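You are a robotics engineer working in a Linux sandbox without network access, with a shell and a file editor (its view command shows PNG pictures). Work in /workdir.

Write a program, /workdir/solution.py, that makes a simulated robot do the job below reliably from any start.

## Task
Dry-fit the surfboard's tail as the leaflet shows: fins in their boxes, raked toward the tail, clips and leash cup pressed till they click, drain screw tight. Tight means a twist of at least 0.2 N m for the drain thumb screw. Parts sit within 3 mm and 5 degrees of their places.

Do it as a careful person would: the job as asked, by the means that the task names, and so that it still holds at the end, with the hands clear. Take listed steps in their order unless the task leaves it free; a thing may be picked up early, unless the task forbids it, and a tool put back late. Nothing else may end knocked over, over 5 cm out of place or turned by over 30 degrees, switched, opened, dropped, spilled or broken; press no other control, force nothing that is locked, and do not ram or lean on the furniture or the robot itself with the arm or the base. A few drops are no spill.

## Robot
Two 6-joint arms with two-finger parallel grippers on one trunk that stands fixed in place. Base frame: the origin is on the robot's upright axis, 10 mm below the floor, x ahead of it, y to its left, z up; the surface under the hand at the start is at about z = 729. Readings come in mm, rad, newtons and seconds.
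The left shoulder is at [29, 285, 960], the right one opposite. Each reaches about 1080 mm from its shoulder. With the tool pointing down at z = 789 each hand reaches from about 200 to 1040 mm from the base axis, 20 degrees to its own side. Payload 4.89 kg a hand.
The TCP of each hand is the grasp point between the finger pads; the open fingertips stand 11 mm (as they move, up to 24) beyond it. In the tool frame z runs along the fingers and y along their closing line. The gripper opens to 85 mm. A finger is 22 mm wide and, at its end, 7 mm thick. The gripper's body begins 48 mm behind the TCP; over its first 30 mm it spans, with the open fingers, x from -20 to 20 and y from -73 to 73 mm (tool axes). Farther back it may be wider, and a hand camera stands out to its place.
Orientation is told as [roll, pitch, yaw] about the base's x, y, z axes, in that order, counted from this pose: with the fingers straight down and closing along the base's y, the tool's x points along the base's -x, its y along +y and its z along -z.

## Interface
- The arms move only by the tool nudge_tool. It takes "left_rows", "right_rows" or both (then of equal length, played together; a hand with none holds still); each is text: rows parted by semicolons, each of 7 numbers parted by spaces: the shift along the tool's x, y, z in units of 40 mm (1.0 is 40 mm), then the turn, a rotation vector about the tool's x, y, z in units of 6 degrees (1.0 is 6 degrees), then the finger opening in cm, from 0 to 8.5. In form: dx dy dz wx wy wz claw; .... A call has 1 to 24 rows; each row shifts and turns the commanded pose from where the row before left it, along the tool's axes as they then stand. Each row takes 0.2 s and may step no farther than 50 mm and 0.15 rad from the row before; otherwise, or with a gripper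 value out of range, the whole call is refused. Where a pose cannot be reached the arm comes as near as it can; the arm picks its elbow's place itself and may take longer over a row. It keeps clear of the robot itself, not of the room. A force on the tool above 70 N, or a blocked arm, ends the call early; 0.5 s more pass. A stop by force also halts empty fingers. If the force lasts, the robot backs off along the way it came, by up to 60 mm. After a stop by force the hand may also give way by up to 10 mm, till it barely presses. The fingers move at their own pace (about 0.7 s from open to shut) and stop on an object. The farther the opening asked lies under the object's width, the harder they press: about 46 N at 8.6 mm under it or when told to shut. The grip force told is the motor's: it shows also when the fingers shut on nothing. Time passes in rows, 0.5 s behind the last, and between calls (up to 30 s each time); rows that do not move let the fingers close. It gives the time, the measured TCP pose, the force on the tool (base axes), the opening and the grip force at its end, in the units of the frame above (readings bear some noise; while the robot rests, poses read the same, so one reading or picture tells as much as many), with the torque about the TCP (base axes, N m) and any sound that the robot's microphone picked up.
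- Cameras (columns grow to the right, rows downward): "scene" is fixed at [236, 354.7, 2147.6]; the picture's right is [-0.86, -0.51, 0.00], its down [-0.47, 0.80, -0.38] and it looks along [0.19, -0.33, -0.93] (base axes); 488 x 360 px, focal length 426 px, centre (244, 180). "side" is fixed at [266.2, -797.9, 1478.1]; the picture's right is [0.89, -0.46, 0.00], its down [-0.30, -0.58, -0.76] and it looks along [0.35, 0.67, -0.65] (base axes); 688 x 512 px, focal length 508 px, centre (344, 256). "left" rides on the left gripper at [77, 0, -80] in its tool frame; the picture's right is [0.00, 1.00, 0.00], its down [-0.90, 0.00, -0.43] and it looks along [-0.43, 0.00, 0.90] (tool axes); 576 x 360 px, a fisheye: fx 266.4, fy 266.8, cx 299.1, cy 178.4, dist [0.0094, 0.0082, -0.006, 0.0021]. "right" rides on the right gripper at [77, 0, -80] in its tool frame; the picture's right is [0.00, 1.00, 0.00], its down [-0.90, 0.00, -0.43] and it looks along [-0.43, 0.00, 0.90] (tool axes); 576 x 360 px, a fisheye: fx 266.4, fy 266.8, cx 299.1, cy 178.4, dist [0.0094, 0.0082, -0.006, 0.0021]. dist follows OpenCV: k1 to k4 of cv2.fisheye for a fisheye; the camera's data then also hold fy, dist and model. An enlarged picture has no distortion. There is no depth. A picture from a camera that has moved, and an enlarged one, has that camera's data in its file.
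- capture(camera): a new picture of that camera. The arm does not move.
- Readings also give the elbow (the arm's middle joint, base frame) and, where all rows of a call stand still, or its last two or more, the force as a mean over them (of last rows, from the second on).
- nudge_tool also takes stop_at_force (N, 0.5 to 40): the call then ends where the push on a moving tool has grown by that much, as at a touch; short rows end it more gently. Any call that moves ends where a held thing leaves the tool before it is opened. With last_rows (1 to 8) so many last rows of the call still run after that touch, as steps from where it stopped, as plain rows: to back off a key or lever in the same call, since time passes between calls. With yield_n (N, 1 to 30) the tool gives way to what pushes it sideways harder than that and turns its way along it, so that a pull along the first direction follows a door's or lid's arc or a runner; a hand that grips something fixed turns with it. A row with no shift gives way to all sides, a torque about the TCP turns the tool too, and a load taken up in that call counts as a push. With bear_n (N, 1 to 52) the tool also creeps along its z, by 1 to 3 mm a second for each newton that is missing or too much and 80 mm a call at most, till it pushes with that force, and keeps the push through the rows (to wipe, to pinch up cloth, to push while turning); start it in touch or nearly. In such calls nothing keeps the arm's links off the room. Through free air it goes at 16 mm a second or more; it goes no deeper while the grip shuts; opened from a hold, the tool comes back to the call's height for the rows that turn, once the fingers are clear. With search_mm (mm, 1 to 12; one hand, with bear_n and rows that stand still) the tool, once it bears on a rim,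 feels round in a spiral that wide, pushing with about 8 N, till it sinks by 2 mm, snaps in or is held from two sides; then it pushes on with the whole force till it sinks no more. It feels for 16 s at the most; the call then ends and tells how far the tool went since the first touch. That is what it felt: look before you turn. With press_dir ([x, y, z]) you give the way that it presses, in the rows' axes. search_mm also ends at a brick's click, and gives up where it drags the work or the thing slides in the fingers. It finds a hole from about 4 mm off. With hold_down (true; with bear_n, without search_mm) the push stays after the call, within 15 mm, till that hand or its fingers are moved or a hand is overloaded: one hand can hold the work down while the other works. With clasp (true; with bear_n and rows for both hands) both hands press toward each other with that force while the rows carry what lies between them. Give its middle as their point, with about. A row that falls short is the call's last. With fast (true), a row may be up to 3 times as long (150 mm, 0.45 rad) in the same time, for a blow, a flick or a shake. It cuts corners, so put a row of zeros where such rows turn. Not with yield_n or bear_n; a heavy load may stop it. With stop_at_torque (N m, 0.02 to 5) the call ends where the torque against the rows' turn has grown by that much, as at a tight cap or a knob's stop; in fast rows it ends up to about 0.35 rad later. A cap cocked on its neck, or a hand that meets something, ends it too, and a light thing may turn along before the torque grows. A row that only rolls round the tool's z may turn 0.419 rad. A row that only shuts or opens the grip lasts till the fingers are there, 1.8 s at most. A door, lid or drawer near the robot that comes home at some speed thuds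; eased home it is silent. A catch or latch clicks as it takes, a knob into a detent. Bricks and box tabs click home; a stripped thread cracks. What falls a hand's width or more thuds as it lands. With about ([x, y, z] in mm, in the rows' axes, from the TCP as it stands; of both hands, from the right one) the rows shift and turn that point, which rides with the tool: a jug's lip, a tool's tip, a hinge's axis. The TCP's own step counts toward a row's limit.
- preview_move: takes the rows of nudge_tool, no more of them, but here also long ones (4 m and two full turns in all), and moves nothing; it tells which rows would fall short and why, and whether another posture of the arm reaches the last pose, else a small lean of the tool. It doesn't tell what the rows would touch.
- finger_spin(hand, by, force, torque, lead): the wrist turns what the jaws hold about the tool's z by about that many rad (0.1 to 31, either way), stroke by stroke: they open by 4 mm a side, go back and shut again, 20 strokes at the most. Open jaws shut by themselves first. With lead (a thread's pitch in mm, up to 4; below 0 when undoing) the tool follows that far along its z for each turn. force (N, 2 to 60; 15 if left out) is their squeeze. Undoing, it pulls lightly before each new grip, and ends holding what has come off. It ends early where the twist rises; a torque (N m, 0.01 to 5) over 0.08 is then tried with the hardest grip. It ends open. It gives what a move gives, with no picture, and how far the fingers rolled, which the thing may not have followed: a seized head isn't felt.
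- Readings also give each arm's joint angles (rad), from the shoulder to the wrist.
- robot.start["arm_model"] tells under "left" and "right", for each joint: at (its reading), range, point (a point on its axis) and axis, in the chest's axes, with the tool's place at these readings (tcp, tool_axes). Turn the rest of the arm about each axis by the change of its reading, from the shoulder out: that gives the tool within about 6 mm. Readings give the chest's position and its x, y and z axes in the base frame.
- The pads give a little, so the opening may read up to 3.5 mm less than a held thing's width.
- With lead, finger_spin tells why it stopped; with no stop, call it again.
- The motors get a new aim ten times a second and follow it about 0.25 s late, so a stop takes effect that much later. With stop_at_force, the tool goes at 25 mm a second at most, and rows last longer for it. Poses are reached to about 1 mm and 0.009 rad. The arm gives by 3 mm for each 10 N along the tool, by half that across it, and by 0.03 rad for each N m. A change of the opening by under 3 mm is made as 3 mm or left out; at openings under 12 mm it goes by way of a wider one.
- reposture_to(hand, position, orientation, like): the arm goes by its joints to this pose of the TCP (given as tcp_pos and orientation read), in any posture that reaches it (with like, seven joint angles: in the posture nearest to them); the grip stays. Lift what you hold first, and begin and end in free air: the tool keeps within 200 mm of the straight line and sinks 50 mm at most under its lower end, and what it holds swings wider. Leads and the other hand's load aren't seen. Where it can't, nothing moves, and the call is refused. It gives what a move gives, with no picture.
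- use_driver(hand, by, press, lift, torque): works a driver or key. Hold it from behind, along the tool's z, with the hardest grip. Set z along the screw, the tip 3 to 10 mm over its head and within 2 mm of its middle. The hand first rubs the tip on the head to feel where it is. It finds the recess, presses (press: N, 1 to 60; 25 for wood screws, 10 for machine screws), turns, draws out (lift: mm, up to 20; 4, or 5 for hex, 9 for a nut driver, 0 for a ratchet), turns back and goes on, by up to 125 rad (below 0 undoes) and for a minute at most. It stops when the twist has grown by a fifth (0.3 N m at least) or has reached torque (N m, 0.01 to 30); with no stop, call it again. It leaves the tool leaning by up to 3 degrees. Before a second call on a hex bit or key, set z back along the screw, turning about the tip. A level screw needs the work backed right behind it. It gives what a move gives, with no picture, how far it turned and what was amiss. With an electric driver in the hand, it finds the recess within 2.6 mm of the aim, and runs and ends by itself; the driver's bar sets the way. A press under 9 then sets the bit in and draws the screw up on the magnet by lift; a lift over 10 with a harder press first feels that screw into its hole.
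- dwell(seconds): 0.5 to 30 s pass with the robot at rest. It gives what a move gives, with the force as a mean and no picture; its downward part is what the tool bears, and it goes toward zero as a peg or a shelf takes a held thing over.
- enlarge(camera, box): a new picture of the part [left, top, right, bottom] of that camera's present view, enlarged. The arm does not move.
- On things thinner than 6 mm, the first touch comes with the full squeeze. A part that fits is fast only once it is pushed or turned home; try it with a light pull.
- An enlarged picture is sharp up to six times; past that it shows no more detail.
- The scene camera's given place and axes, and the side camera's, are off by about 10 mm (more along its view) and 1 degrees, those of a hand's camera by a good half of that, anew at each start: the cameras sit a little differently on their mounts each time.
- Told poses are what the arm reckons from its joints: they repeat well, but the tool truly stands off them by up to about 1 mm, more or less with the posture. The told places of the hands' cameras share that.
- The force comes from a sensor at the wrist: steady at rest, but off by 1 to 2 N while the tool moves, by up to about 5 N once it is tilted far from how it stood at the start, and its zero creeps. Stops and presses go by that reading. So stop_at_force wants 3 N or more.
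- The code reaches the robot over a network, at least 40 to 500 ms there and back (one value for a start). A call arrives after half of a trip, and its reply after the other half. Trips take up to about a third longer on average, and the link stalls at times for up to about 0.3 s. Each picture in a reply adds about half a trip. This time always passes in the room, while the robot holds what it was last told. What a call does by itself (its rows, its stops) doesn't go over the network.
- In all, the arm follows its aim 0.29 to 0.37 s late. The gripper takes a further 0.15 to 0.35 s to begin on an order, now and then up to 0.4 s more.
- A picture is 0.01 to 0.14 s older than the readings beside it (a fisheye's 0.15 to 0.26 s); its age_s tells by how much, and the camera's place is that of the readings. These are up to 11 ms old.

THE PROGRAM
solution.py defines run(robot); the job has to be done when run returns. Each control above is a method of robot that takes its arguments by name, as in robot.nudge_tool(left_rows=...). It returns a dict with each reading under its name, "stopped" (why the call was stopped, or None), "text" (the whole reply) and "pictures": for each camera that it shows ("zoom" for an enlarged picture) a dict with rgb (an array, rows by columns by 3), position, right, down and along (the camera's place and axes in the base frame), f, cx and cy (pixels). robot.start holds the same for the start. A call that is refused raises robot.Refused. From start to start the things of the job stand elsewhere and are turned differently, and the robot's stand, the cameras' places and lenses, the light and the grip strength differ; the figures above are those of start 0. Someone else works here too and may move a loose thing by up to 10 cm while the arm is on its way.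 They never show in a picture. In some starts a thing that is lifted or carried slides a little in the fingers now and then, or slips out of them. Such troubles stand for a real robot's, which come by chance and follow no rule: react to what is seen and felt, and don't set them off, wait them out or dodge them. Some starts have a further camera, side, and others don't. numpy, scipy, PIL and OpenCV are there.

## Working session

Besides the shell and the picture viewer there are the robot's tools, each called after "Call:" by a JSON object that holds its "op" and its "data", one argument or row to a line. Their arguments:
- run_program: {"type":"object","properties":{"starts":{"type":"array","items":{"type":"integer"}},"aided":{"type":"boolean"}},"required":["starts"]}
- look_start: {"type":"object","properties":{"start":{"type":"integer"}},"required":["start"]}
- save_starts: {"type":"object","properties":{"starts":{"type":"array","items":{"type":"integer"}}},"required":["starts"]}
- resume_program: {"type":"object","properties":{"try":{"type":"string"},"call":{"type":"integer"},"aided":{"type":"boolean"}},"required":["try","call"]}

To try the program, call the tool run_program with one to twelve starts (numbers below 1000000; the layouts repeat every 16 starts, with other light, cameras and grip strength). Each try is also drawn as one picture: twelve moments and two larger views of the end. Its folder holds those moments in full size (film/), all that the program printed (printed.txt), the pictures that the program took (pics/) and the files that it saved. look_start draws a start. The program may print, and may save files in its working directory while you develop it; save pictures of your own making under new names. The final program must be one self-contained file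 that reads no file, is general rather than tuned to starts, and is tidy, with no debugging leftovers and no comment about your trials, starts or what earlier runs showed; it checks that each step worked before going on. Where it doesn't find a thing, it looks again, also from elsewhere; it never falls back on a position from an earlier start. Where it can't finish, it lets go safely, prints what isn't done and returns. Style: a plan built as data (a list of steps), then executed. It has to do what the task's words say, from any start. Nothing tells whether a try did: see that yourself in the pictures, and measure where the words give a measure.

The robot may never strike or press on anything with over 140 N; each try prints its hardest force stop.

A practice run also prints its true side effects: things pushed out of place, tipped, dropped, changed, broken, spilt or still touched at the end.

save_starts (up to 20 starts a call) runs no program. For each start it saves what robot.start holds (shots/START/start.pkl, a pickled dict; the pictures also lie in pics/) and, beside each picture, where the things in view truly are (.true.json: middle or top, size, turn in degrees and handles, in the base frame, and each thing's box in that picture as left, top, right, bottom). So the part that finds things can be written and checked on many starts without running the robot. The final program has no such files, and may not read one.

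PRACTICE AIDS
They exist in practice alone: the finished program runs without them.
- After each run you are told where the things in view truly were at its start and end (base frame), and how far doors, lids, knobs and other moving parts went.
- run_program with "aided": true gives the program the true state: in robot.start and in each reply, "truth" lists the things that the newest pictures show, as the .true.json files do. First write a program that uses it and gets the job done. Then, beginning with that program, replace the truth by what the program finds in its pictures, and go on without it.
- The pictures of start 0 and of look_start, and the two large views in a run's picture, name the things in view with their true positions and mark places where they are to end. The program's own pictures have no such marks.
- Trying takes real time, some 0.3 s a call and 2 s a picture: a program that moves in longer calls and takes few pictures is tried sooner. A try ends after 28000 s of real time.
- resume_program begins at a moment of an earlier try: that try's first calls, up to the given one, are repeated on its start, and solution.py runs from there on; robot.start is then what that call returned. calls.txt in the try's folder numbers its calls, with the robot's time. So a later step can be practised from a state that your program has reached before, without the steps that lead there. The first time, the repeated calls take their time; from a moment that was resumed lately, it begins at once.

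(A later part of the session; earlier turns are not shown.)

```bash
cd /workdir && cat src/d_arm.py src/e_bench.py
```

```text
# -------------------------------------------------------------------- arms

TIP = 24.0                      # how far the nearly shut fingertips stand beyond the TCP
HAND_MARGINS = np.array([0.7] * 4 + [2.0] * 6 + [5.0] * 2)      # room that each of the hand's blocks needs


def hand_blocks(opening):
    """The gripper as blocks (low corner, high corner) in the tool's frame; the two pads come first."""
    half = opening / 2
    tip = TIP - 56.9 + np.sqrt(57.15 ** 2 - (half - 5.5) ** 2)
    finger = [((-11, half, tip - 37), (11, half + 7, tip)),
              ((-8, half, tip - 39), (8, half + 13.5, tip - 6)),
              ((-19, half / 2, tip - 54), (19, half + 33, tip - 37)),
              ((-20, 6, tip - 69), (20, min(half + 44, 73), tip - 54))]
    other = [((a[0], -b[1], a[2]), (b[0], -a[1], b[2])) for a, b in finger]
    body = [((-20, -67, -78), (20, 67, -45)), ((-42, -42, -140), (42, 42, -72)),
            ((-60, -25, -135), (60, 25, -98)), ((52, -26, -120), (104, 26, -70))]
    return np.array([block for pair in zip(finger, other) for block in pair] + body, float)


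def fingers_at(T, opening):
    """The blocks of the gripper that stand in its own camera's view."""
    return [(T, low - 1.5, high + 1.5) for low, high in hand_blocks(opening)[:9]]


class Arm:
    """One arm: its reach, its readings and its moves."""

    def __init__(self, robot, hand):
        self.robot, self.hand = robot, hand
        self.reply = robot.start
        self.aim = self.pose
        self.opening = min(self.width, 85.0)
        self.part = self.grasp = None           # what it holds, and the tool's pose in that part's frame
        self.clicked = False
        self.mount = np.eye(4)
        self.first_shot = self.develop(robot.start["pictures"][hand])
        self.camera = inv(self.pose) @ self.first_shot.told
        model = robot.start["arm_model"][hand]
        point, axis = np.array(model["point"]), np.array(model["axis"])
        self.base = point[0] + robot.start["chest position"]
        self.span = sum(np.linalg.norm(np.cross(point[j] - point[i], axis[1])) for i, j in ((1, 3), (3, 4)))
        self.offset = (point[5] - point[0]) @ axis[1]
        self.wrist = abs((point[6] - point[5]) @ axis[5])
        self.length = abs((model["tcp"] - point[5]) @ axis[6])

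    def read(self, name):
        return self.reply[f"{self.hand}_{name}"]

    @property
    def pose(self):
        turn = Rotation.from_euler("xyz", self.read("orientation")).as_rotvec()
        return pose(self.read("tcp_pos"), turn) @ DOWN

    @property
    def width(self):
        return self.read("width")

    @property
    def held(self):
        """The pose of the part in the hand."""
        return self.pose @ inv(self.grasp)

    def wrist_points(self, T):
        """The three wrist joints' places with the tool at T, from the hand inward."""
        outer = T[:3, 3] - self.length * T[:3, 2]
        x, y, _ = outer - self.base
        bearing = np.arctan2(y, x) - np.arcsin(np.clip(self.offset / np.hypot(x, y), -1, 1))
        across = np.array([-np.sin(bearing), np.cos(bearing), 0.0])
        middle = outer - self.wrist * unit(np.cross(T[:3, 2], across))
        return np.array([outer, middle, middle - self.offset * across])

    def slack(self, T):
        """How far the arm is from being fully stretched, folded or twisted with the tool at T."""
        way = self.wrist_points(T)[2] - self.base
        stretch, twist = np.linalg.norm(way), split(T)[5] - np.arctan2(way[1], way[0])
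        return min(self.span - stretch, stretch - 230.0, 300 * (2.85 - abs(twist)))

    def drawn_in(self, T):
        """The pose T, brought toward the arm's base as far as is needed to reach it."""
        inward = shift(*unit((self.base - T[:3, 3]) * (1, 1, 0)) * 2)
        while self.slack(T) < 3 and self.slack(inward @ T) > self.slack(T):
            T = inward @ T
        return T

    def leant(self, frame, grasp, most):
        """A part's frame, leant about its x axis by no more than is needed to reach the grasp in it."""
        for lean in sorted(np.arange(-most, most + 0.005, 0.01), key=abs):
            T = frame @ pose(turn=(lean, 0, 0))
            if self.slack(shift(z=15) @ T @ grasp) > 7:
                return T
        return frame

    def call(self, control, **arguments):
        self.reply = getattr(self.robot, control)(**arguments)
        self.clicked |= any(sound in str(self.reply.get("heard")) for sound in ("snap", "click"))
        return self.reply

    def play(self, poses, **options):
        """Run the tool through the poses.  Returns why it stopped early, or None."""
        for first in range(0, len(poses), 24):
            rows, aim = [], self.aim
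            for T in poses[first:first + 24]:
                step, aim = inv(aim) @ T, T
                numbers = np.r_[step[:3, 3] / 40, np.degrees(turn_of(step)) / 6, self.opening / 10]
                rows.append(" ".join(f"{v:.6f}" for v in numbers))
            reply = self.call("nudge_tool", **{f"{self.hand}_rows": "; ".join(rows)}, **options)
            trouble = reply["stopped"] or next((key for key in reply if "out of reach" in key), None)
            distance, angle = gap(self.pose, aim)
            self.aim = self.pose if trouble or distance > 1.5 or angle > 0.016 else aim
            if trouble:
                return trouble
        return None

    def move(self, *targets, step=40.0, rest=0):
        """Move through free air; anything that stops the arm is a setback."""
        poses = []
        for A, B in zip((self.aim,) + targets, targets):
            poses += between(A, B, step)
        if min(map(self.slack, poses)) < 0:
            raise Setback(f"the {self.hand} arm cannot reach that far")
        for _ in range(4):
            trouble = self.play(poses + poses[-1:] * rest)
            if trouble and (self.part or "left the tool" not in trouble):
                raise Setback(f"the {self.hand} arm was held up: {trouble}")
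            if gap(self.aim, poses[-1])[0] < 0.1:
                return
            poses, rest = between(self.aim, poses[-1], 10), 1

    def rise(self, height, step=10.0):
        self.move(self.drawn_in(shift(z=height) @ self.aim), step=step)

    def feel(self, *targets, force=6.0):
        """Move slowly; returns whether something was touched on the way."""
        poses = [T for A, B in zip((self.aim,) + targets, targets) for T in between(A, B, 3.0, 0.02)]
        return bool(self.play(poses, stop_at_force=force))

    def bear(self, force):
        """Push straight down on what the tool touches; past the robot's own limit, by going a little deeper."""
        if force <= 52:
            self.play([self.aim] * 8, bear_n=force, press_dir=(-self.aim[2, :3]).tolist())
        else:
            deeper = shift(z=-0.35 * (force - self.read("contact_force")[2])) @ self.aim
            self.play(between(self.aim, deeper, 1) + [deeper] * 3)

    def settle(self, target, points, tolerance):
        """Stand at target so that points on the tool are within tolerance of their places, seen from above.

        The joints ignore very small changes, so each new try starts with a step away.
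        """
        self.move(target, step=20)
        aim = target
        for attempt in range(10):
            miss = (apply(self.pose, points) - apply(target, points)) * (1, 1, 0)
            if np.linalg.norm(miss, axis=1).max() < tolerance * (1 + attempt / 8):
                break
            aim = shift(*-miss.mean(0) / (attempt + 2)) @ aim
            self.move(shift(-2.5, 2.5, 3) @ aim @ pose(turn=(0.012, 0.012, 0.02)), aim)

    def grip(self, opening):
        self.opening = float(np.clip(opening, 0, 85))
        self.play([self.aim] * 2)

    def cloud(self, T, opening):
        """Points on the hand and the wrist with the tool at T."""
        hand = np.vstack([lattice(low, high, 12) for low, high in hand_blocks(opening)])
        ball = 70 * unit(lattice((-1, -1, -1), (1, 1, 1), 0.7))
        return np.vstack([apply(T, hand)] + [point + ball for point in self.wrist_points(T)])

    def develop(self, picture, screen=()):
        return Shot(picture, self.mount, fingers_at(self.pose, self.width), screen)

    def would_show(self, T, points, screen):
        """The share of the points that the camera would see with the tool at T."""
        shot = copy.copy(self.first_shot)
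        shot.eye, shot.blocks, shot.screen = T @ self.camera @ self.mount, fingers_at(T, self.width), screen
        return shot.shows(points).mean()

    def shoot(self, points=None, screen=()):
        """An enlarged picture of the points, or of all that lies clear of the fingers."""
        wide = self.first_shot
        low, high = np.array([wide.centre[0] - 145, 0]), np.array([wide.centre[0] + 145, 290])
        if points is not None:
            pixels = wide.lens(apply(inv(self.pose @ self.camera @ self.mount), points))
            low, high = np.clip([pixels.min(0) - 14, pixels.max(0) + 14], 0, wide.size)
        side = int(np.clip(max(high - low), 96, min(wide.size)))
        left, top = (int(v) for v in np.clip((low + high - side) / 2, 0, wide.size - side))
        reply = self.robot.enlarge(camera=self.hand, box=[left, top, left + side, top + side])
        return self.develop(reply["pictures"]["zoom"], screen)

    def viewpoint(self, point, distance, yaw=0.0, slant=(0.0, 0.0)):
        """A tool pose whose camera looks down at the point, more aslant where the arm is too short."""
        away = unit((point - self.base) * (1, 1, 0))
        for lean in np.arange(0, 2.0, 0.05):
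            ray = unit(np.r_[slant, -1.0] + lean * away)
            T = pose(turn=swing(-UP, ray)) @ tool((0, 0, 0), yaw, 0.3)
            T[:3, 3] = point - distance * max(1.0, lean) * ray - (T @ self.camera)[:3, 3]
            if self.slack(T) > 15:
                break
        return T


# --------------------------------------------------------------- the bench

@dataclass(eq=False)
class Part:
    kind: Kind
    pose: np.ndarray                # where it was last seen at rest
    score: float = 1.0              # how well it was seen
    place: str = None               # where on the board it has been fitted

    def overlaps(self, other):
        points = apply(inv(self.pose) @ other.pose, np.vstack([other.kind.points, other.kind.middle]))
        return distances(points, np.array([(self.kind.low + 2, self.kind.high - 2)]))[0] < 0


class Bench:
    """What is known of the things on the table."""

    def __init__(self, board, scale):
        self.board, self.scale = board, scale
        self.table = board[2, 3] - BOARD_HEIGHT * scale
        self.kit = make_kit(scale)
        self.parts = []
        self.racked = {y: Part(self.kit[name], None) for y, name in RACK_SLOTS.items()}
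        x, y, z = lattice((-190, -250, -30), (400, 250, 0), 10).T
        hull = np.c_[x, y * np.interp(x, *BOARD_OUTLINE.T) / 250, z][(z == 0) | (abs(y) == 250) | (x == -190)]
        self.furniture = {"board": apply(board, hull * scale)}

    def cloud(self, without=None):
        """Points on everything that the arms have to keep clear of."""
        return np.vstack([*self.furniture.values()]
                         + [apply(part.pose, part.kind.points) for part in self.parts if part is not without])

    def loose(self, name=None):
        return [part for part in self.parts if not part.place and name in (None, part.kind.name)]

    def missing(self):
        """The kinds of which some part has not been seen well."""
        return [name for name, count in STOCK.items()
                if sum(part.kind.name == name and part.score > 0.75 for part in self.parts) < count]

    def enter(self, part):
        """Note a part that has been seen, in place of worse sightings that cannot be true as well."""
        rivals = [other for other in self.parts if other not in self.racked.values() and part.overlaps(other)]
        if any(other.place or other.score >= part.score for other in rivals):
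            return
        self.parts = [other for other in self.parts if other not in rivals] + [part]
        if sum(other.kind is part.kind for other in self.parts) > STOCK[part.kind.name]:
            self.parts.remove(min(self.loose(part.kind.name), key=lambda other: other.score))

    def take_stock(self, shot, centre):
        """Note the things around centre that stand as they came, on the table or in the rail."""
        for name, kind in self.kit.items():
            if kind.blade is None and (self.loose(name) or name in self.missing()):
                foot = centre + RAIL_FEET.get(name, 0) * self.scale * UP
                for T, share in kind.spot(shot, foot, 230, STOCK[name] + 2):
                    if share > 0.5:
                        self.enter(Part(kind, T, share))
        self.fill_rack()

    def note_rail(self):
        """The rail is where the screw and the clips stand."""
        self.furniture["rail"] = np.vstack([
            apply(part.pose, lattice((-27, -27, part.kind.body.low[2]), (27, 27, part.kind.body.low[2]), 6))
            for part in self.parts if part.kind.name in RAIL_FEET] + [np.zeros((0, 3))])

    def fitted(self, names, place):
        return next((part for part in self.parts if part.place == place and part.kind.name in names), None)

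    def fill_rack(self):
        """Put the fins that have not been taken yet where the rack now stands."""
        for rack, (y, fin) in itertools.product(self.loose("rack"), self.racked.items()):
            fin.pose = rack.pose @ shift(0, y * self.scale, rack.kind.high[2] - fin.kind.depth)
            self.parts += [fin] * (fin not in self.parts)

    def room(self, arm, T, opening, cloud, load=None):
        """The room to spare around an arm with its tool at T, and around its load (kind, grasp)."""
        blocks = hand_blocks(opening)
        lowest = apply(T, corners(blocks))[:, 2].min()
        near = cloud[(cloud[:, 2] > lowest - 30) & (abs(cloud - T[:3, 3]).max(1) < 220)]
        wrist = arm.wrist_points(T)
        links = np.vstack([wrist, np.linspace(wrist[2], arm.base, 12)[1:6]])
        high = cloud[cloud[:, 2] > links[:, 2].min() - 110]
        room = [*(distances(apply(inv(T), near), blocks) - HAND_MARGINS), lowest - self.table,
                np.linalg.norm(high[:, None] - links, axis=2).min(initial=1e3) - 80, links[:, 2].min() - self.table - 80]
        if load:
            kind, held = load[0], T @ inv(load[1])
            lowest = apply(held, kind.points)[:, 2].min()
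            near = cloud[cloud[:, 2] > lowest - 30]
            room += [*distances(apply(inv(held), near), np.array([(kind.low, kind.high)])), lowest - self.table]
        return min(room)

    def seat(self, kind, place):
        """The pose of the opening that takes a part, and the edges by which it is seen."""
        x, y, size = np.multiply({**POCKETS, **HOLES}[place], self.scale)
        mouth = self.board @ shift(x, y)
        host = self.fitted(HOSTS, place)
        if kind.name in HOSTS:
            pocket = rectangle(size + 0.85, 30 * self.scale + 0.85, 1, corner=3.5)
            return mouth, pocket if place in POCKETS else circle(size + 0.55, 1)
        ahead = size / 2 - SOCKET * self.scale if kind.name == "clip" else 0.0
        edges = moved(shift(-ahead, 0, -host.kind.high[2]), host.kind.marks)
        mouth = mouth @ shift(ahead, 0, host.kind.high[2] - host.kind.depth)
        return mouth, edges[abs(edges[:, 0]) < 9] if kind.name == "clip" else edges
```

```bash
cd /workdir && cat src/f_job.py
```

```text
# ------------------------------------------------------------------ grasps
# A grasp is the tool's pose in the frame of the part that it holds.

BITE = 10.0                     # how far the fingertips reach down a part's sides
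PITCHES = (0, 0.17, -0.17, 0.35, -0.35, 0.52, -0.52)


def hold_at(x, z, pitch, turn=0.0):
    """A grasp with the fingertips at x, z; without turn the camera is on the part's +x side."""
    return pose(turn=turn * UP) @ tool((x, 0, z), np.pi, pitch) @ shift(z=-TIP)


def turns_of(kind):
    return np.arange(0, 2 * np.pi, np.pi / 4 if kind.name in ("collar", "screw") else np.pi)


def fitting_holds(kind):
    """The grasps with which a part can be put into its seat, the best first."""
    if kind.blade is not None:
        x, z = 0.62 * kind.blade[0, 0] + 0.38 * kind.blade[-1, 0], kind.blade[1, 2]
        return [hold_at(x, z, pitch) for pitch in (-0.22, -0.35, -0.52)]
    return [hold_at(0, kind.high[2] - BITE + 8 * abs(np.sin(pitch)), pitch, turn)
            for pitch in PITCHES for turn in turns_of(kind)]


def tip_holds(kind):
    """Grasps near a fin's tip, which leave its root free for the other hand."""
    x, _, z = kind.blade[kind.blade[:, 2].argmax()] + (36, 0, -38)
    return [hold_at(x, z + higher, pitch) for pitch in (1.05, 0.87, 0.7, 0.52) for higher in (0, 6, 12)]


def pressing_holds(kind):
    """Tool poses whose lowest edge of the fingertips lies on the middle of the part's top."""
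    return [hold_at(0, kind.high[2], pitch, turn) @ shift(x=11 * np.sign(pitch))
            for pitch in PITCHES for turn in turns_of(kind)]


def between_pads(kind, grasp):
    """Where the part begins and ends along the closing line."""
    x, y, z = apply(inv(grasp), kind.points).T
    y = y[(abs(x) < 13) & (z < TIP + 1)]
    return (y.min(), y.max()) if len(y) else (0.0, 0.0)


def opening_for(kind, grasp):
    return np.ptp(between_pads(kind, grasp)) + (8 if kind.blade is None else 20)


def reach_in(kind, grasp):
    """How far a held part can go into its seat before the fingers would land."""
    pads = apply(grasp, corners(hand_blocks(opening_for(kind, grasp) - 8)[:2]))
    return min(kind.depth, pads[:, 2].min() - 2)


# ----------------------------------------------------------------- the job

BOARD_VIEWS = (     # camera distance, yaw and slant for calibrating a hand's camera
    (330, 0.0, (0, 0)), (280, -1.57, (0, 0.4)), (260, 1.2, (0.2, 0.2)),
    (260, 0.0, (0.6, 0)), (220, -1.3, (0.5, 0)), (260, -1.57, (0, -0.5)),
)
LOOKOUTS = np.array(list(itertools.product((560, 800), (-600, -360, -100, 160, 420))), float)
SEAT_VIEWS = ((0, 0, 60), (0, 48, 24), (0, -48, 24), (0, 0, 80), (0, 30, 50), (0, -30, 50), (25, 0, 90))
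SEAT_TRIES = ((0, 0), (0, 0), (0.5, 0.4), (-0.5, -0.4), (0.5, -0.4), (-0.5, 0.4), (1.2, 0), (-1.2, 0))


class Job:
    """The left arm fits every part; the right arm brings it those that lie out of its reach."""

    def __init__(self, robot):
        self.robot = robot
        self.arms = [Arm(robot, hand) for hand in HANDS]
        self.fitter, self.helper = self.arms
        self.bench = None

    def other(self, arm):
        return self.helper if arm is self.fitter else self.fitter

    # ---- getting about

    def free(self, arm, T, opening, cloud, load=None, room=0.0):
        """Whether the arm can stand at T, and rise from there, without touching the cloud."""
        return (min(arm.slack(T), arm.slack(shift(z=15) @ T)) > 4
                and all(self.bench.room(arm, shift(z=z) @ T, opening, cloud, load) > room for z in (0, 25, 50, 80)))

    def park(self, arm):
        place = tool((400, 680 * SIDE[arm.hand], 1120))
        if gap(arm.aim, place)[0] > 50:
            self.travel(arm, place, alone=False)

    def travel(self, arm, target, alone=True):
        """Go to target over the lowest way that is free; alone, the other arm first gets out of the way."""
        other = self.other(arm)
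        if alone:
            self.park(other)
        if self.bench is None:
            return arm.move(target, rest=1)
        cloud = np.vstack([self.bench.cloud(arm.part), other.cloud(other.pose, other.width)])
        load, opening = arm.part and (arm.part.kind, arm.grasp), max(arm.width, arm.opening)
        ends, best = (arm.aim, target), -np.inf
        for height in np.arange(min(T[2, 3] for T in ends), max(T[2, 3] for T in ends) + 260, 20):
            over = [arm.drawn_in(shift(z=max(0, height - T[2, 3])) @ T) for T in ends]
            poses = [arm.drawn_in(T) for T in over[:1] + between(*over, 38)]
            room = min(self.bench.room(arm, T, opening, cloud, load) for T in poses)
            if room > best:
                best, way = room, poses
            if room > 15:
                break
        arm.move(way[0], *way, way[-1], target, rest=1)

    # ---- looking

    def calibrate(self):
        """Find the board, the kit's scale and where the hands' cameras truly sit."""
        board, _ = sight_board(self.fitter.first_shot, upright((700, 250, 800), 0), 1.0)
        first = board = upright(board[:3, 3], yaw_of(board))
        scale = start = 1.0
        for arm, views, spread in ((self.fitter, BOARD_VIEWS, (30, 30, 30, 0.003, 0.003, 0.05, 0.05)),
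                                   (self.helper, BOARD_VIEWS[:3], (0.7, 0.7, 0.7, 0.002, 0.002, 0.002, 0.0005))):
            sights = []
            for view in views:
                self.travel(arm, arm.viewpoint(board[:3, 3], *view))
                shot = arm.shoot()
                seen, share = sight_board(shot, board, scale)
                if share > 0.7:
                    sights.append((shot, seen))
                    arm.mount, board, scale = solve_mount(sights, first, start, spread)
            if len(sights) < 2:
                raise Setback("the board was not found")
            self.bench = self.bench or Bench(board, scale)
            first, start = board, scale

    def survey(self, focus):
        """Look over the table, from focus outward, till every part has been seen well."""
        bench, visited = self.bench, [np.full(2, np.inf)]
        lookouts = sorted([focus[:2], *LOOKOUTS], key=lambda point: np.linalg.norm(point - focus[:2]))
        while bench.missing():
            doubts = [part.pose[:2, 3] for part in bench.loose() if 0 < part.score <= 0.75]
            fresh = [point for point in doubts + lookouts if np.linalg.norm(visited - point, axis=1).min() > 40]
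            if not fresh:
                return
            visited.append(fresh[0])
            point = np.r_[fresh[0], bench.table]
            arm = self.fitter if point[1] > 0 else self.helper
            arm.opening = 85
            self.travel(arm, arm.viewpoint(point, 370))
            bench.take_stock(arm.shoot(screen=bench.furniture["board"]), point)

    def look_at(self, arm, part):
        """Measure a resting part from where the arm is."""
        kind, points = part.kind, apply(part.pose, part.kind.points)
        shot = arm.shoot(corners([(points.min(0) - 10, points.max(0) + 10)]), self.bench.furniture["board"])
        T, share = kind.measure(shot, part.pose, upright(points.mean(0), 0), LEVEL, (6, 3, 1.5, 0.8))
        if share < 0.6:
            part.score = 0
            raise Setback(f"the {kind.name} is not where it was")
        part.pose = T

    def look_in_hand(self, arm, sunk=-1.0):
        """Measure the held part with the hand's own camera; returns whether that worked."""
        kind = arm.part.kind
        edges = kind.edges(apply(arm.grasp @ arm.camera, (0, 0, 0)))
        shot = arm.shoot(apply(arm.held, edges[:, :3] + 4 * edges[:, 6:9]))
        spread = (1.5, 1, 1, 0.01, 0.04, 0.015) if kind.blade is None else (1, 1, 0.5, 0.003, 0.003, 0.003)
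        T, share = kind.measure(shot, arm.held, arm.pose @ shift(z=TIP - 5), spread, (4, 2.5, 1.2, 0.6), sunk=sunk)
        if share > 0.6:
            arm.grasp = inv(T) @ arm.pose
        return share > 0.6

    def look_from_side(self, arm, part, about, spread, alone=True):
        """Measure a fin from the side; returns its pose, or None."""
        kind, other = part.kind, self.other(arm)
        points = apply(part.pose, kind.points[::3])
        screen = np.vstack([self.bench.cloud(part), other.cloud(other.pose, other.width)])
        normal = part.pose[:2, 1] * np.sign(part.pose[:3, 1] @ (points[0] - arm.base))
        arm.opening = 85
        views = [arm.viewpoint(points.mean(0), distance, np.arctan2(way[1], way[0]), slant * way[:2])
                 for distance in (230, 280) for slant in (1.5, 1.0, 0.7) for turn in (0, 0.4, -0.4, 0.7)
                 for way in [apply(pose(turn=-turn * SIDE[arm.hand] * UP), np.r_[normal, 0])]]
        views = [T for T in views if self.free(arm, T, 85, np.vstack([screen, points]), room=25)]
        if not views:
            return None
        self.travel(arm, max(views, key=lambda T: round(arm.would_show(T, points, screen), 1)), alone)
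        shot = arm.shoot(corners([(points.min(0) - 5, points.max(0) + 5)]), screen)
        T, share = kind.measure(shot, part.pose, about, spread, (10, 5, 2.5, 1.2, 0.8), sunk=kind.depth if part.place else -1)
        return T if share > 0.6 else None

    # ---- taking and passing on

    def close_on(self, arm, part, target):
        """Bring the open fingers around a part and grip it."""
        start = arm.aim
        if arm.feel(target):
            arm.move(start, step=10)
            raise Setback(f"the fingers met something on their way to the {part.kind.name}")
        opening, grasp = arm.opening, inv(part.pose) @ target
        arm.grip(0)
        if arm.width < 1 or abs(arm.width - np.ptp(between_pads(part.kind, grasp))) > 8:
            arm.grip(opening)
            arm.move(start, step=10)
            raise Setback(f"the fingers did not close on the {part.kind.name}")
        arm.part, arm.grasp = part, grasp

    def let_go(self, arm):
        part, part.pose = arm.part, arm.held
        arm.grip(arm.width + (8 if part.kind.blade is None else 16))
        arm.part = None

    def pick(self, arm, part, grasp):
        arm.opening = opening_for(part.kind, grasp)
        self.travel(arm, arm.drawn_in(shift(z=60) @ part.pose @ grasp))
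        self.look_at(arm, part)
        arm.move(arm.drawn_in(shift(z=20) @ part.pose @ grasp), step=20)
        self.close_on(arm, part, part.pose @ grasp)
        arm.rise(15, 5)

    def draw_fin(self, fin):
        """The helper draws a fin from the rack."""
        arm, bench = self.helper, self.bench
        rack = self.find(bench.kit["rack"])
        arm.opening = 85
        self.travel(arm, arm.viewpoint(apply(rack.pose, (40, 0, 0)), 370, -1.0))
        self.look_at(arm, rack)
        bench.fill_rack()
        cloud = bench.cloud(fin)
        ways = ((opening, arm.leant(fin.pose, grasp, 0.16), grasp)
                for grasp in tip_holds(fin.kind) for opening in (50, 36, 28))
        way = next((way for way in ways if self.free(arm, way[1] @ way[2], way[0], cloud)), None)
        if way is None:
            raise Setback(f"the {fin.kind.name} cannot be reached")
        arm.opening, leaning, grasp = way
        self.travel(arm, arm.drawn_in(leaning @ shift(z=70) @ grasp))
        fin.pose = leaning
        self.close_on(arm, fin, leaning @ grasp)
        bench.racked = {y: part for y, part in bench.racked.items() if part is not fin}
        arm.move(leaning @ shift(z=20) @ grasp, step=5)

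    def hand_over(self, grasps):
        """The helper offers what it holds, and the fitter takes it with one of the grasps."""
        giver, taker, bench = self.helper, self.fitter, self.bench
        part, cloud = giver.part, bench.cloud(giver.part)

        def works(meeting, grasp):
            offer, take = meeting @ giver.grasp, meeting @ grasp
            return (min(giver.slack(offer), taker.slack(take)) > 60
                    and self.free(giver, offer, 30, cloud, (part.kind, giver.grasp), 20)
                    and self.free(taker, take, 30, np.vstack([cloud, giver.cloud(offer, 25)]), room=4))

        meetings = [upright((x, y, bench.table + height), yaw) for height in (50, 110, 170, 230)
                    for x, y in ((700, -150), (700, -50), (640, -150), (640, 0)) for yaw in (1.57, 1.3, 1.85)]
        way = next((way for way in itertools.product(meetings, grasps) if works(*way)), None)
        if way is None:
            raise Setback(f"the {part.kind.name} cannot be handed over")
        meeting, grasp = way
        self.travel(giver, meeting @ giver.grasp)
        part.pose, taker.opening = giver.held, 30
        self.travel(taker, part.pose @ grasp @ shift(z=-75), alone=False)
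        self.close_on(taker, part, part.pose @ grasp)
        self.let_go(giver)
        giver.move(giver.aim @ shift(z=-70), step=20)

    def set_down(self, arm):
        """Stand the held part on a free place that the fitter reaches well."""
        bench, part = self.bench, arm.part
        cloud, lift = bench.cloud(part), part.pose[2, 3] - arm.held[2, 3]
        points = apply(arm.held, part.kind.points)
        spots = lattice((560, -260, bench.table + 0.3), (760, 60, bench.table + 0.3), 20)
        for spot in sorted(spots, key=lambda spot: np.linalg.norm(spot[:2] - (640, -100))):
            target = shift(*spot - np.r_[points.mean(0)[:2], points[:, 2].min()]) @ arm.pose
            clear = distances(apply(arm.grasp @ inv(target), cloud), np.array([(part.kind.low, part.kind.high + 90 * UP)]))
            if clear[0] > 22 and self.free(arm, target, arm.width + 8, cloud) and self.fitter.slack(tool(spot)) > 30:
                break
        else:
            raise Setback(f"there is no room to set the {part.kind.name} down")
        self.travel(arm, shift(z=20) @ target)
        arm.feel(shift(z=-3) @ target, force=4)
        self.let_go(arm)
        arm.rise(30)

    def find(self, kind):
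        """The nearest loose part of that kind, after a new look where it has gone missing."""
        bench = self.bench
        for part in bench.loose(kind.name):
            if part.score == 0:
                self.survey(part.pose[:3, 3])
        parts = [part for part in bench.loose(kind.name) if part.score > 0]
        if not parts:
            raise Setback(f"no {kind.name} was found")
        return min(parts, key=lambda part: np.linalg.norm(part.pose[:3, 3] - self.fitter.base) * (1 if kind.blade is None else -1))

    def fetch(self, kind, place):
        """Get a part of that kind into the fitter's hand, held so that it can be fitted at place."""
        grasps = [grasp for grasp in fitting_holds(kind) if self.seating(kind, place, grasp) is not None]
        for _ in range(4):
            part = self.find(kind)
            if part in self.bench.racked.values():
                self.draw_fin(part)
                return self.hand_over(grasps)
            cloud = self.bench.cloud(part)
            usable = [grasp for grasp in grasps if self.free(self.fitter, part.pose @ grasp, opening_for(kind, grasp), cloud)]
            if usable:
                return self.pick(self.fitter, part, min(usable, key=lambda grasp: awkwardness(part.pose @ grasp)))
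            ways = [(arm, inv(part.pose) @ arm.leant(part.pose @ shift(z=kind.middle[2]), grasp, 0.6) @ shift(z=-kind.middle[2]) @ grasp)
                    for grasp in fitting_holds(kind) for arm in self.arms]
            ways = sorted(((arm, grasp @ shift(y=np.mean(between_pads(kind, grasp)))) for arm, grasp in ways),
                          key=lambda way: awkwardness(part.pose @ way[1]))
            way = next(((arm, grasp) for arm, grasp in ways
                        if self.free(arm, part.pose @ grasp, opening_for(kind, grasp), cloud)), None)
            if way is None:
                break
            self.pick(way[0], part, way[1])
            self.set_down(way[0])
        raise Setback(f"the {kind.name} cannot be taken where it lies")

    # ---- fitting

    def seating(self, kind, place, grasp):
        """How a part that is held so is best turned in its seat's frame to be fitted, or None."""
        arm, mouth = self.fitter, self.bench.seat(kind, place)[0]
        cloud, down = self.bench.cloud(arm.part), shift(z=-reach_in(kind, grasp))
        turns = (0,) if kind.blade is not None else turns_of(kind)
        entries = [arm.leant(down @ mouth @ pose(turn=turn * UP), grasp, 0.14) for turn in turns]
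        return next((inv(down @ mouth) @ T for T in sorted(entries, key=lambda T: awkwardness(T @ grasp))
                     if self.free(arm, T @ grasp, opening_for(kind, grasp), cloud)), None)

    def sight_seat(self, place):
        """Measure the held part and its seat with the same camera from the same pose; returns the seat's mouth."""
        arm, bench, part = self.fitter, self.bench, self.fitter.part
        kind, cloud = part.kind, bench.cloud(part)
        turn = self.seating(kind, place, arm.grasp)
        if turn is None:
            raise Setback(f"the {kind.name} cannot be fitted as it is held")
        mouth, edges = bench.seat(kind, place)
        points = apply(mouth, edges[:, :3])
        views = [arm.drawn_in(mouth @ shift(*aside) @ turn @ arm.grasp) for aside in SEAT_VIEWS]
        views = [T for T in views if self.free(arm, T, arm.width, cloud, (kind, arm.grasp), 3)] or views[:1]
        self.travel(arm, max(views, key=lambda T: min(0.8, arm.would_show(
            T, points, np.vstack([cloud, apply(T @ inv(arm.grasp), kind.points)])))))
        if not self.look_in_hand(arm):
            raise Setback(f"the {kind.name} has shifted in the fingers")
        shot = arm.shoot(apply(mouth, edges[:, :3] + 4 * edges[:, 6:9]), np.vstack([cloud, apply(arm.held, kind.points)]))
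        mouth, share = refine(shot, edges, mouth, (2, 2, 0.4, 0.002, 0.002, 0.005), (3, 1.2, 0.6))
        if share < 0.6:
            raise Setback(f"the seat for the {kind.name} is not clear")
        return mouth, turn

    def insert(self, place):
        """Put the held part into its seat as far as the fingers allow, and let go."""
        arm, part = self.fitter, self.fitter.part
        kind = part.kind
        foot = corners([(kind.solids[0].low, kind.solids[0].high * (1, 1, 0))])
        arm.clicked = False
        for offset in SEAT_TRIES:
            mouth, turn = self.sight_seat(place)
            above, depth = mouth @ shift(*offset, 3) @ turn @ arm.grasp, reach_in(kind, arm.grasp)
            arm.move(arm.drawn_in(shift(z=15) @ above), step=20)
            arm.settle(above, apply(inv(arm.grasp), foot), 0.3)
            arm.feel(shift(z=-3 - depth - 3 * (depth == kind.depth)) @ arm.aim, force=10)
            if kind.blade is None:
                self.look_in_hand(arm, depth)
            sunk = -apply(inv(mouth) @ arm.held, foot)[:, 2].max()
            if abs(sunk - depth) < 2 or kind.blade is None and sunk > 3:
                break
            arm.move(above, step=4)
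        else:
            raise Setback(f"the {kind.name} does not go into its seat")
        self.let_go(arm)
        part.pose, part.place = mouth @ shift(z=-kind.depth), place
        arm.rise(25)
        return part

    def hold_on(self, part, grasps, opening):
        """The handiest of the tool poses on a fitted part at which the fitter has room."""
        cloud = self.bench.cloud(part)
        top = shift(z=part.kind.high[2])
        poses = sorted((self.fitter.leant(part.pose @ top, inv(top) @ grasp, 0.2) @ inv(top) @ grasp for grasp in grasps),
                       key=awkwardness)
        target = next((T for T in poses if self.free(self.fitter, T, opening, cloud)), None)
        if target is None:
            raise Setback(f"there is no room to work on the {part.kind.name}")
        self.fitter.opening = opening
        self.travel(self.fitter, self.fitter.drawn_in(shift(z=25) @ target))
        self.fitter.grip(opening)
        return target

    def press(self, part, forces=(15,)):
        """Press a part home with the fingertips and check its height."""
        arm, kind = self.fitter, part.kind
        top = self.hold_on(part, pressing_holds(kind), 2 * kind.high[1] - 10 if kind.name in HOSTS else 0)
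        arm.feel(shift(z=-4) @ top, force=4)
        for force in forces:
            arm.bear(force)
            if arm.clicked:
                break
        tips = apply(inv(part.pose) @ arm.pose, corners(hand_blocks(arm.width)[:2]))
        proud = tips[:, 2].min() - kind.high[2]
        note('PROUD %.1f' % proud)  #DBG
        arm.rise(30)
        if not -3 < proud < 1.5:
            raise Setback(f"the top of the {kind.name} is {proud:.1f} mm off its height")

    def click(self, part):
        self.press(part, (20, 36, 52, 62))
        if not self.fitter.clicked:
            raise Setback(f"the {part.kind.name} did not click")

    def tighten(self, part):
        arm, kind = self.fitter, part.kind
        target = self.hold_on(part, [hold_at(0, kind.high[2] - 6, 0, turn) for turn in turns_of(kind)], 40)
        arm.feel(target)
        for _ in range(4):
            stopped = arm.call("finger_spin", hand=arm.hand, by=20, force=25, torque=0.3, lead=1.5)["stopped"]
            if stopped:
                break
        arm.aim, arm.opening = arm.pose, 40
        arm.rise(30)
        if "torque" not in str(stopped):
            raise Setback(f"the screw did not get tight: {stopped}")

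    def inspect(self, part):
        self.fitter.rise(50)
        seen = self.look_from_side(self.fitter, part, part.pose, (2, 0.3, 3, 0.01, 0.05, 0.003))
        if seen is None or gap(seen, part.pose)[0] > 2.5 or gap(seen, part.pose)[1] > 0.06:
            raise Setback(f"the {part.kind.name} does not stand right")

    def fit(self, name, place, finish):
        kind = self.bench.kit[name]
        part = self.bench.fitted([name], place)
        if part is None:
            if not self.fitter.part:
                self.fetch(kind, place)
            if kind.blade is not None:
                arm = self.fitter
                arm.part.pose = arm.held
                seen = self.look_from_side(self.helper, arm.part, arm.pose, (3, 0.5, 3, 0.005, 0.05, 0.005), alone=False)
                if seen is not None:
                    arm.grasp = inv(seen) @ arm.pose
            part = self.insert(place)
        getattr(self, finish)(part)

    def recover(self):
        """After a setback: write off what has left the fingers, and get clear."""
        for arm in self.arms:
            if arm.part:
                arm.grip(0)
                if arm.width < 1:
                    arm.part.score = 0
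                    self.let_go(arm)


def awkwardness(T):
    """How far a tool pose is from hanging straight down with the camera toward the robot."""
    _, _, _, *lean, yaw = split(T)
    return 8 * np.hypot(*lean) + 30 * abs(T[2, 1]) + 2 * max(0, -T[2, 0]) + (yaw + 0.6) ** 2 / 5


PLAN = [
    ("short box", "rear left", "press"),
    ("medium box", "front left", "press"),
    ("long box", "middle", "press"),
    ("medium box", "front right", "press"),
    ("short box", "rear right", "press"),
    ("collar", "drain", "press"),
    ("cup", "leash", "click"),
    ("screw", "drain", "tighten"),
    ("keel", "middle", "inspect"),
    ("large fin", "front right", "inspect"),
    ("large fin", "front left", "inspect"),
    ("small fin", "rear right", "inspect"),
    ("small fin", "rear left", "inspect"),
    *[("clip", place, "click") for place in POCKETS],
]
```

```bash
cd /workdir && for f in harness.py exp.py mk.sh ed.py show.py dev.py common.py t_plan.py; do echo "=== $f"; cat $f; done; ls runs | tail -5; nproc
```

```text
=== harness.py


# ======== development harness (not part of the final program)
import pickle, time, traceback, base64, zlib
np.set_printoptions(precision=2, suppress=True, linewidth=200)
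LOG = open('log.txt', 'w'); REC = []; CALL = [0]
def note(*a):
    print(CALL[0], *a, file=LOG, flush=True)
def six(T): return '[%s | %s]' % (' '.join('%.2f' % v for v in T[:3, 3]), ' '.join('%.0f' % v for v in 1000 * turn_of(T)))
KNOWN = ('t', 'stopped', 'text', 'pictures', 'chest position', 'chest axes', 'truth')
class Spy:
    def __init__(self, robot): self._r = robot; self.start = robot.start; self.Refused = robot.Refused
    def __getattr__(self, name):
        def call(**k):
            r = getattr(self._r, name)(**k); CALL[0] += 1
            if name in ('enlarge', 'capture'):
                for p in r['pictures'].values(): p['call'] = CALL[0]
                return r
            h = k.get('hand') or ('left' if 'left_rows' in k or name == 'dwell' else 'right')
            extra = {a: b for a, b in r.items() if a not in KNOWN and not a.startswith(('left_', 'right_', 'stopped')) and 'joints allow' not in a}
            opts = ' '.join('%s=%s' % (a[:4], b) for a, b in k.items() if not a.endswith(('rows', 'dir', 'hand')))
            if h + '_tcp_pos' in r:
                note('   .', name[:5], h[0], 't=%.0f' % r['t'], opts or '', np.array(r[h + '_tcp_pos']), 'F', np.array(r[h + '_contact_force']), 'w', r[h + '_width'], (r['stopped'] or '').split('): ')[-1].split(';')[0].replace('the force on the tool changed by as much as was asked', 'TOUCH'), extra or '')
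            else: note('   .', name, r['text'][:300])
            return r
        return call
_init = Shot.__init__
def _shot(self, picture, *a, **k):
    _init(self, picture, *a, **k); self.call = picture.get('call', 0)
Shot.__init__ = _shot
_refine = refine
def refine(shot, edges, guess, spread, reaches=(3.0, 1.5, 0.8)):
    T, q = _refine(shot, edges, guess, spread, reaches)
    who = [f.name for f in traceback.extract_stack()[-5:-1]]
    REC.append(dict(call=shot.call, eye=shot.eye, vis=shot.shows(apply(guess, edges[:, :3])), edges=edges.astype(np.float32), guess=guess, spread=spread, reaches=reaches, T=T, q=q, who=who))
    if 'spot' not in who and 'sight_board' not in who: note('  fit', who[-2] if who[-1] == 'measure' else who[-1], '%.2f' % q, six(inv(guess) @ T))
    return T, q
def dump():
    pickle.dump(REC, open('rec.pkl', 'wb'))

import sys, types, copy
def _module(): sys.modules[Shot.__module__] = types.SimpleNamespace(**globals())
Shot.__getstate__ = lambda self: {k: v for k, v in self.__dict__.items() if k != 'image'}
Spy.__reduce__ = lambda self: (list, ())
CK = {}
def checkpoint(J, label=''):
    _module(); CK[CALL[0]] = zlib.compress(pickle.dumps((J, label))); note('CHECKPOINT', label)
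    pickle.dump(CK, open('ck.pkl', 'wb'))
def restore(robot):
    _module(); J, label = pickle.loads(zlib.decompress(base64.b85decode(RESUME)))
    J.robot = robot
    for a in J.arms: a.robot = robot
    return J, label
RESUME = None
=== exp.py

STOP = 99
def run(robot):
    try:
        if RESUME: J, first = restore(Spy(robot))
        else:
            J = Job(Spy(robot)); first = 0
            J.calibrate(); J.survey(apply(J.bench.board, (-350, 100, 0))); J.bench.note_rail()
            note('STOCK', J.bench.scale, J.bench.missing(), ['%s %.2f %.0f %.0f' % (p.kind.name, p.score, *p.pose[:2, 3]) for p in J.bench.parts])
        for i, step in list(enumerate(PLAN))[first:STOP]:
            for k in range(3):
                checkpoint(J, i); note('STEP', i, step)
                try: J.fit(*step); break
                except Setback as e:
                    print(CALL[0], step, e); note('SETBACK', e)
                    if 'stand right' in str(e): break
                    if not any(w in str(e) for w in ('where it was', 'did not close')): raise
                    J.recover()
            else: return dump()
        for a in J.arms: J.park(a)
    except Exception: traceback.print_exc(-3)
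    dump()
=== mk.sh
cd /workdir; cat src/*.py harness.py ${1:-exp.py} > solution.py
if [ -n "$2" ]; then python3 -c "
import pickle,base64
print('RESUME =',repr(base64.b85encode(pickle.load(open('runs/$2/ck.pkl','rb'))[$3])));print('CALL[0] = $3')" >> solution.py; fi
python3 -m py_compile solution.py
=== ed.py
import glob
def sub(old,new,count=1):
    hits=[f for f in sorted(glob.glob('/workdir/src/*.py')) if old in open(f).read()]
    assert len(hits)==1,(len(hits),old)
    s=open(hits[0]).read(); assert count==0 or s.count(old)==count,(s.count(old),old)
    open(hits[0],'w').write(s.replace(old,new))
def span(a,b,new):
    hits=[f for f in sorted(glob.glob('/workdir/src/*.py')) if a in open(f).read()]
    assert len(hits)==1,(len(hits),a)
    s=open(hits[0]).read(); assert s.count(a)==1,a
    i=s.index(a); j=s.index(b,i+1) if b else len(s)
    open(hits[0],'w').write(s[:i]+new+s[j:])
=== show.py
exec(open('/workdir/dev.py').read())
import sys,re
def zooms(run):
    fs=sorted(glob.glob(f'/workdir/runs/{run}/pics/*_zoom.png'),key=lambda f:int(f.split('/')[-1].split('_')[0]))
    calls=[int(re.match(r'\s*(\d+)',l).group(1)) for l in open(f'/workdir/runs/{run}/calls.txt') if 'enlarge' in l]
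    calls=calls[len(calls)-len(fs):] if len(fs)<len(calls) else calls
    last=max(int(l.split()[0]) for l in open(f'/workdir/runs/{run}/log.txt') if l[:1].isdigit())
    off=int(open(f'/workdir/runs/{run}/calls.txt').read().split('\n')[-2].split()[0])-last
    return dict(zip([c-off for c in calls],fs))
def shot_of(run,r,Z=None):
    sh=Shot(loadpic((Z or zooms(run))[r['call']]),np.eye(4)); sh.eye=r['eye']; return sh
def picture(run,c,size=480,last=1):
    R=pickle.load(open(f'/workdir/runs/{run}/rec.pkl','rb')); Z=zooms(run)
    im=loadpic(Z[c])['rgb'].copy(); txt=f'{run} {c}'
    for r in [r for r in R if r['call']==c][-last:]:
        sh=shot_of(run,r,Z); e=r['edges'][r['vis'],:3]
        if len(e):
            draw(im,sh,apply(r['guess'],e),(0,255,255)); draw(im,sh,apply(r['T'],e),(255,0,255))
        txt+=' q%.2f'%r['q']
    im=cv2.resize(im,(size,size),interpolation=cv2.INTER_AREA); cv2.putText(im,txt[:40],(3,14),0,.5,(255,0,255)); return im
if __name__=='__main__':
    ims=[]
    for a in sys.argv[1:]:
        if '_' in a: run=a
        else: ims.append(picture(run,int(a)))
    grid(ims,3,'/workdir/v/m.png')
=== dev.py
import glob
exec(''.join(open(f).read() for f in sorted(glob.glob('/workdir/src/*.py'))))
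from common import *
np.set_printoptions(precision=2,suppress=True,linewidth=200)
def mkshot(f,mount,camera,w=85):
    p=loadpic(f); sh=Shot(p,mount); H=sh.told@inv(camera)
    return Shot(p,mount,[(H,lo-1.5,hi+1.5) for lo,hi in hand_blocks(w)[:9]])
def grid(ims,cols,out):
    h=max(i.shape[0] for i in ims);w=max(i.shape[1] for i in ims);cols=min(cols,len(ims))
    M=np.zeros((h*-(-len(ims)//cols),w*cols,3),np.uint8)
    for k,i in enumerate(ims): M[k//cols*h:k//cols*h+i.shape[0],k%cols*w:k%cols*w+i.shape[1]]=np.clip(i,0,255)
    Image.fromarray(M).save(out)
def plane(sh,T,xs,ys,step,tick=20):
    x,y=np.meshgrid(np.arange(*xs,step),np.arange(*ys,step)); px=sh.pixels(apply(T,np.stack([x,y,0*x],-1)))
    im=(sh.sample(px)*sh.within(px)[...,None]).astype(np.uint8).copy()
    for a in range(-1000,1000,tick):
        for b in range(-1000,1000,tick):
            if xs[0]<=a<xs[1] and ys[0]<=b<ys[1]: cv2.circle(im,(int((a-xs[0])/step),int((b-ys[0])/step)),3 if a%100==0 and b%100==0 else 1,(255,0,255),-1)
    return im
def draw(im,sh,pts,col=(255,0,255),r=1):
    for p in sh.pixels(pts):
        if abs(p).max()<5000: cv2.circle(im,tuple(int(v) for v in np.round(p*16)),16*r,col,-1,cv2.LINE_AA,4)
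NAME={'short box':'short fin box','medium box':'medium fin box','long box':'long fin box','collar':'drain collar','clip':'lock clip','small fin':'small side fin','large fin':'large side fin','keel':'keel fin'}
def true_bench(st):
    d=start(st); sh=Shot(d['pictures']['left'],np.eye(4)); B=find_board(sh,np.array([700,250,800.]))
    B,q=refine(sh,board_edges(1),B,[10,10,10,.03,.03,.03],(8,4,2,1)); tr=truth(st)
    t=[t for t in tr if t['name']=='long fin box'][0]; sc=t['size'][0]/166
    p=sh.eye[:3,3]+(B[:3,3]-sh.eye[:3,3])*sc; p[2]=t['foot_top_z'][0]+80*sc
    b=Bench(upright(p,yaw_of(B)),sc)
    for n,tn in NAME.items():
        for t in tr:
            if t['name']==tn: k=b.kit[n]; b.parts.append(Part(k,upright(t['centre'],np.radians(t['yaw']))@shift(*-k.middle)))
    class Rb: start=d
    return b,{h:Arm(Rb,h) for h in HANDS}
=== common.py
import json,pickle,glob,numpy as np
from PIL import Image
def truth(s):
    T={}
    for f in glob.glob(f'/workdir/shots/{s}/pics/*.true.json'):
        for t in json.load(open(f))['things']:
            T[(t['name'],tuple(t['centre']))]=t
    return [T[k] for k in sorted(T)]
def start(s): return pickle.load(open(f'/workdir/shots/{s}/start.pkl','rb'))
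def loadpic(f):
    f=f.rsplit('.',1)[0]
    d=json.load(open(f+'.json'))
    for k in ('position','right','down','along','dist'):
        if k in d: d[k]=np.array(d[k])
    d['rgb']=np.array(Image.open(f+'.png').convert('RGB')); return d
=== t_plan.py
exec(open('/workdir/dev.py').read())
import time,sys
for st in range(16):
    b,arms=true_bench(st)
    class Rb: start=start(st)
    J=Job(Rb); J.bench=b; o=[]; t0=time.time()
    for name,place,fin in PLAN:
        k=b.kit[name]
        gs=[(i,J.seating(k,place,g)) for i,g in enumerate(fitting_holds(k))]
        ok=[i for i,t in gs if t is not None]
        p=b.loose(name); p=p[0] if p else Part(k,None)
        if p not in b.parts: b.parts.append(p)
        m=b.seat(k,place)[0] if p.pose is not None or True else None
        p.pose=m@shift(z=-k.depth); p.place=place
        pr=''
        if fin!='inspect':
            cl=b.cloud(p); ps=sorted((p.pose@g for g in pressing_holds(k)),key=awkwardness)
            T=next((T for T in ps if J.free(J.fitter,T,0 if name=='clip' else 12,cl)),None)
            pr='X' if T is None else '%d'%round(np.degrees(np.arcsin(T[2,0])))
        if ok[:1]!=[0] or pr not in('','0'): o.append(f'{name}@{place}:{ok[:4]}/{pr}')
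    print(st,round(time.time()-t0),o)
020_start0
021_start0
022_start0
023_start0
024_start0
2
```

```bash
cd /workdir && for r in 020 021 022 023 024; do echo == $r; grep -n "look_from_side\|STEP\|SETBACK" runs/${r}_start0/log.txt | cut -c1-150; done; cat t_x.py | head -40
```

```text
== 020
2:245 STEP 6 ('cup', 'leash', 'click')
46:286 STEP 7 ('screw', 'drain', 'tighten')
69:307 STEP 8 ('keel', 'middle', 'inspect')
88:325   fit look_from_side 0.82 [1.01 1.11 5.97 | -10 8 1]
102:339   fit look_from_side 0.54 [1.13 -0.04 -0.83 | 0 14 -1]
103:339 SETBACK the keel does not stand right
== 021
2:307 STEP 8 ('keel', 'middle', 'inspect')
10:313 SETBACK the fingers met something on their way to the keel
== 022
2:307 STEP 8 ('keel', 'middle', 'inspect')
21:325   fit look_from_side 0.83 [-0.46 1.29 0.67 | -6 -4 12]
36:340   fit look_from_side 0.57 [-0.03 0.07 -2.47 | 1 29 -1]
37:340 SETBACK the keel does not stand right
== 023
2:307 STEP 8 ('keel', 'middle', 'inspect')
21:325   fit look_from_side 0.80 [-0.14 1.27 0.36 | -6 -4 11]
38:342   fit look_from_side 0.62 [0.01 0.07 -1.89 | 1 26 -1]
40:342 STEP 9 ('large fin', 'front right', 'inspect')
61:362   fit look_from_side 0.77 [-0.79 1.18 1.40 | -8 -9 9]
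79:380   fit look_from_side 0.62 [-0.60 0.03 -2.14 | 7 31 -0]
81:380 STEP 10 ('large fin', 'front left', 'inspect')
101:399   fit look_from_side 0.76 [-0.55 1.30 0.52 | -9 -8 9]
105:402 SETBACK the left arm was held up: stopped in row 6 (left hand): the held thing left the tool; the commanded pose is now the measured one
== 024
2:380 STEP 10 ('large fin', 'front left', 'inspect')
23:400   fit look_from_side 0.76 [-0.21 1.21 1.52 | -9 -12 8]
38:415   fit look_from_side 0.62 [-0.85 0.05 -1.94 | 6 29 -1]
40:415 STEP 11 ('small fin', 'rear right', 'inspect')
61:435   fit look_from_side 0.74 [-2.31 0.56 1.75 | -5 -7 3]
78:452   fit look_from_side 0.69 [0.24 -0.05 0.02 | 4 -3 -0]
80:452 STEP 12 ('small fin', 'rear left', 'inspect')
101:472   fit look_from_side 0.76 [-0.79 0.80 1.13 | -8 -9 6]
116:487   fit look_from_side 0.59 [0.38 -0.05 0.71 | 3 -4 -0]
117:487 SETBACK the small fin does not stand right
119:487 STEP 13 ('clip', 'front left', 'click')
147:512 STEP 14 ('clip', 'front right', 'click')
174:536 STEP 15 ('clip', 'rear left', 'click')
203:562 STEP 16 ('clip', 'rear right', 'click')
245:601 STEP 17 ('clip', 'middle', 'click')
exec(open('/workdir/show.py').read().split("if __name__")[0])
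ims=[]; s=1.04
for run,c in (('024_start0',415),('024_start0',400),('024_start0',452),('024_start0',435)):
    R=pickle.load(open(f'runs/{run}/rec.pkl','rb'))
    r=[r for r in R if r['call']==c][-1]; sh=shot_of(run,r)
    k=make_kit(s)['large fin' if c<420 else 'small fin']; rim=k.rim()
    e=r['edges'][-len(rim):,:3]; a,b=rim[:,:3]-rim[:,:3].mean(0),e-e.mean(0)
    Rm=Rotation.align_vectors(b,a)[0]; M=pose(e.mean(0)-Rm.apply(rim[:,:3].mean(0)),Rm.as_rotvec())
    P=(r['guess'] if c in(415,452) else r['T'])@M
    im=plane(sh,P@pose(turn=(np.pi/2,0,0)),(-120,60),(-10,140),.2,10)
    for p in rim: cv2.circle(im,(int((p[0]+120)/.2),int((p[2]+10)/.2)),2,(0,255,255),-1)
    ims.append(im[::-1])
grid(ims,2,'v/m.png')
```

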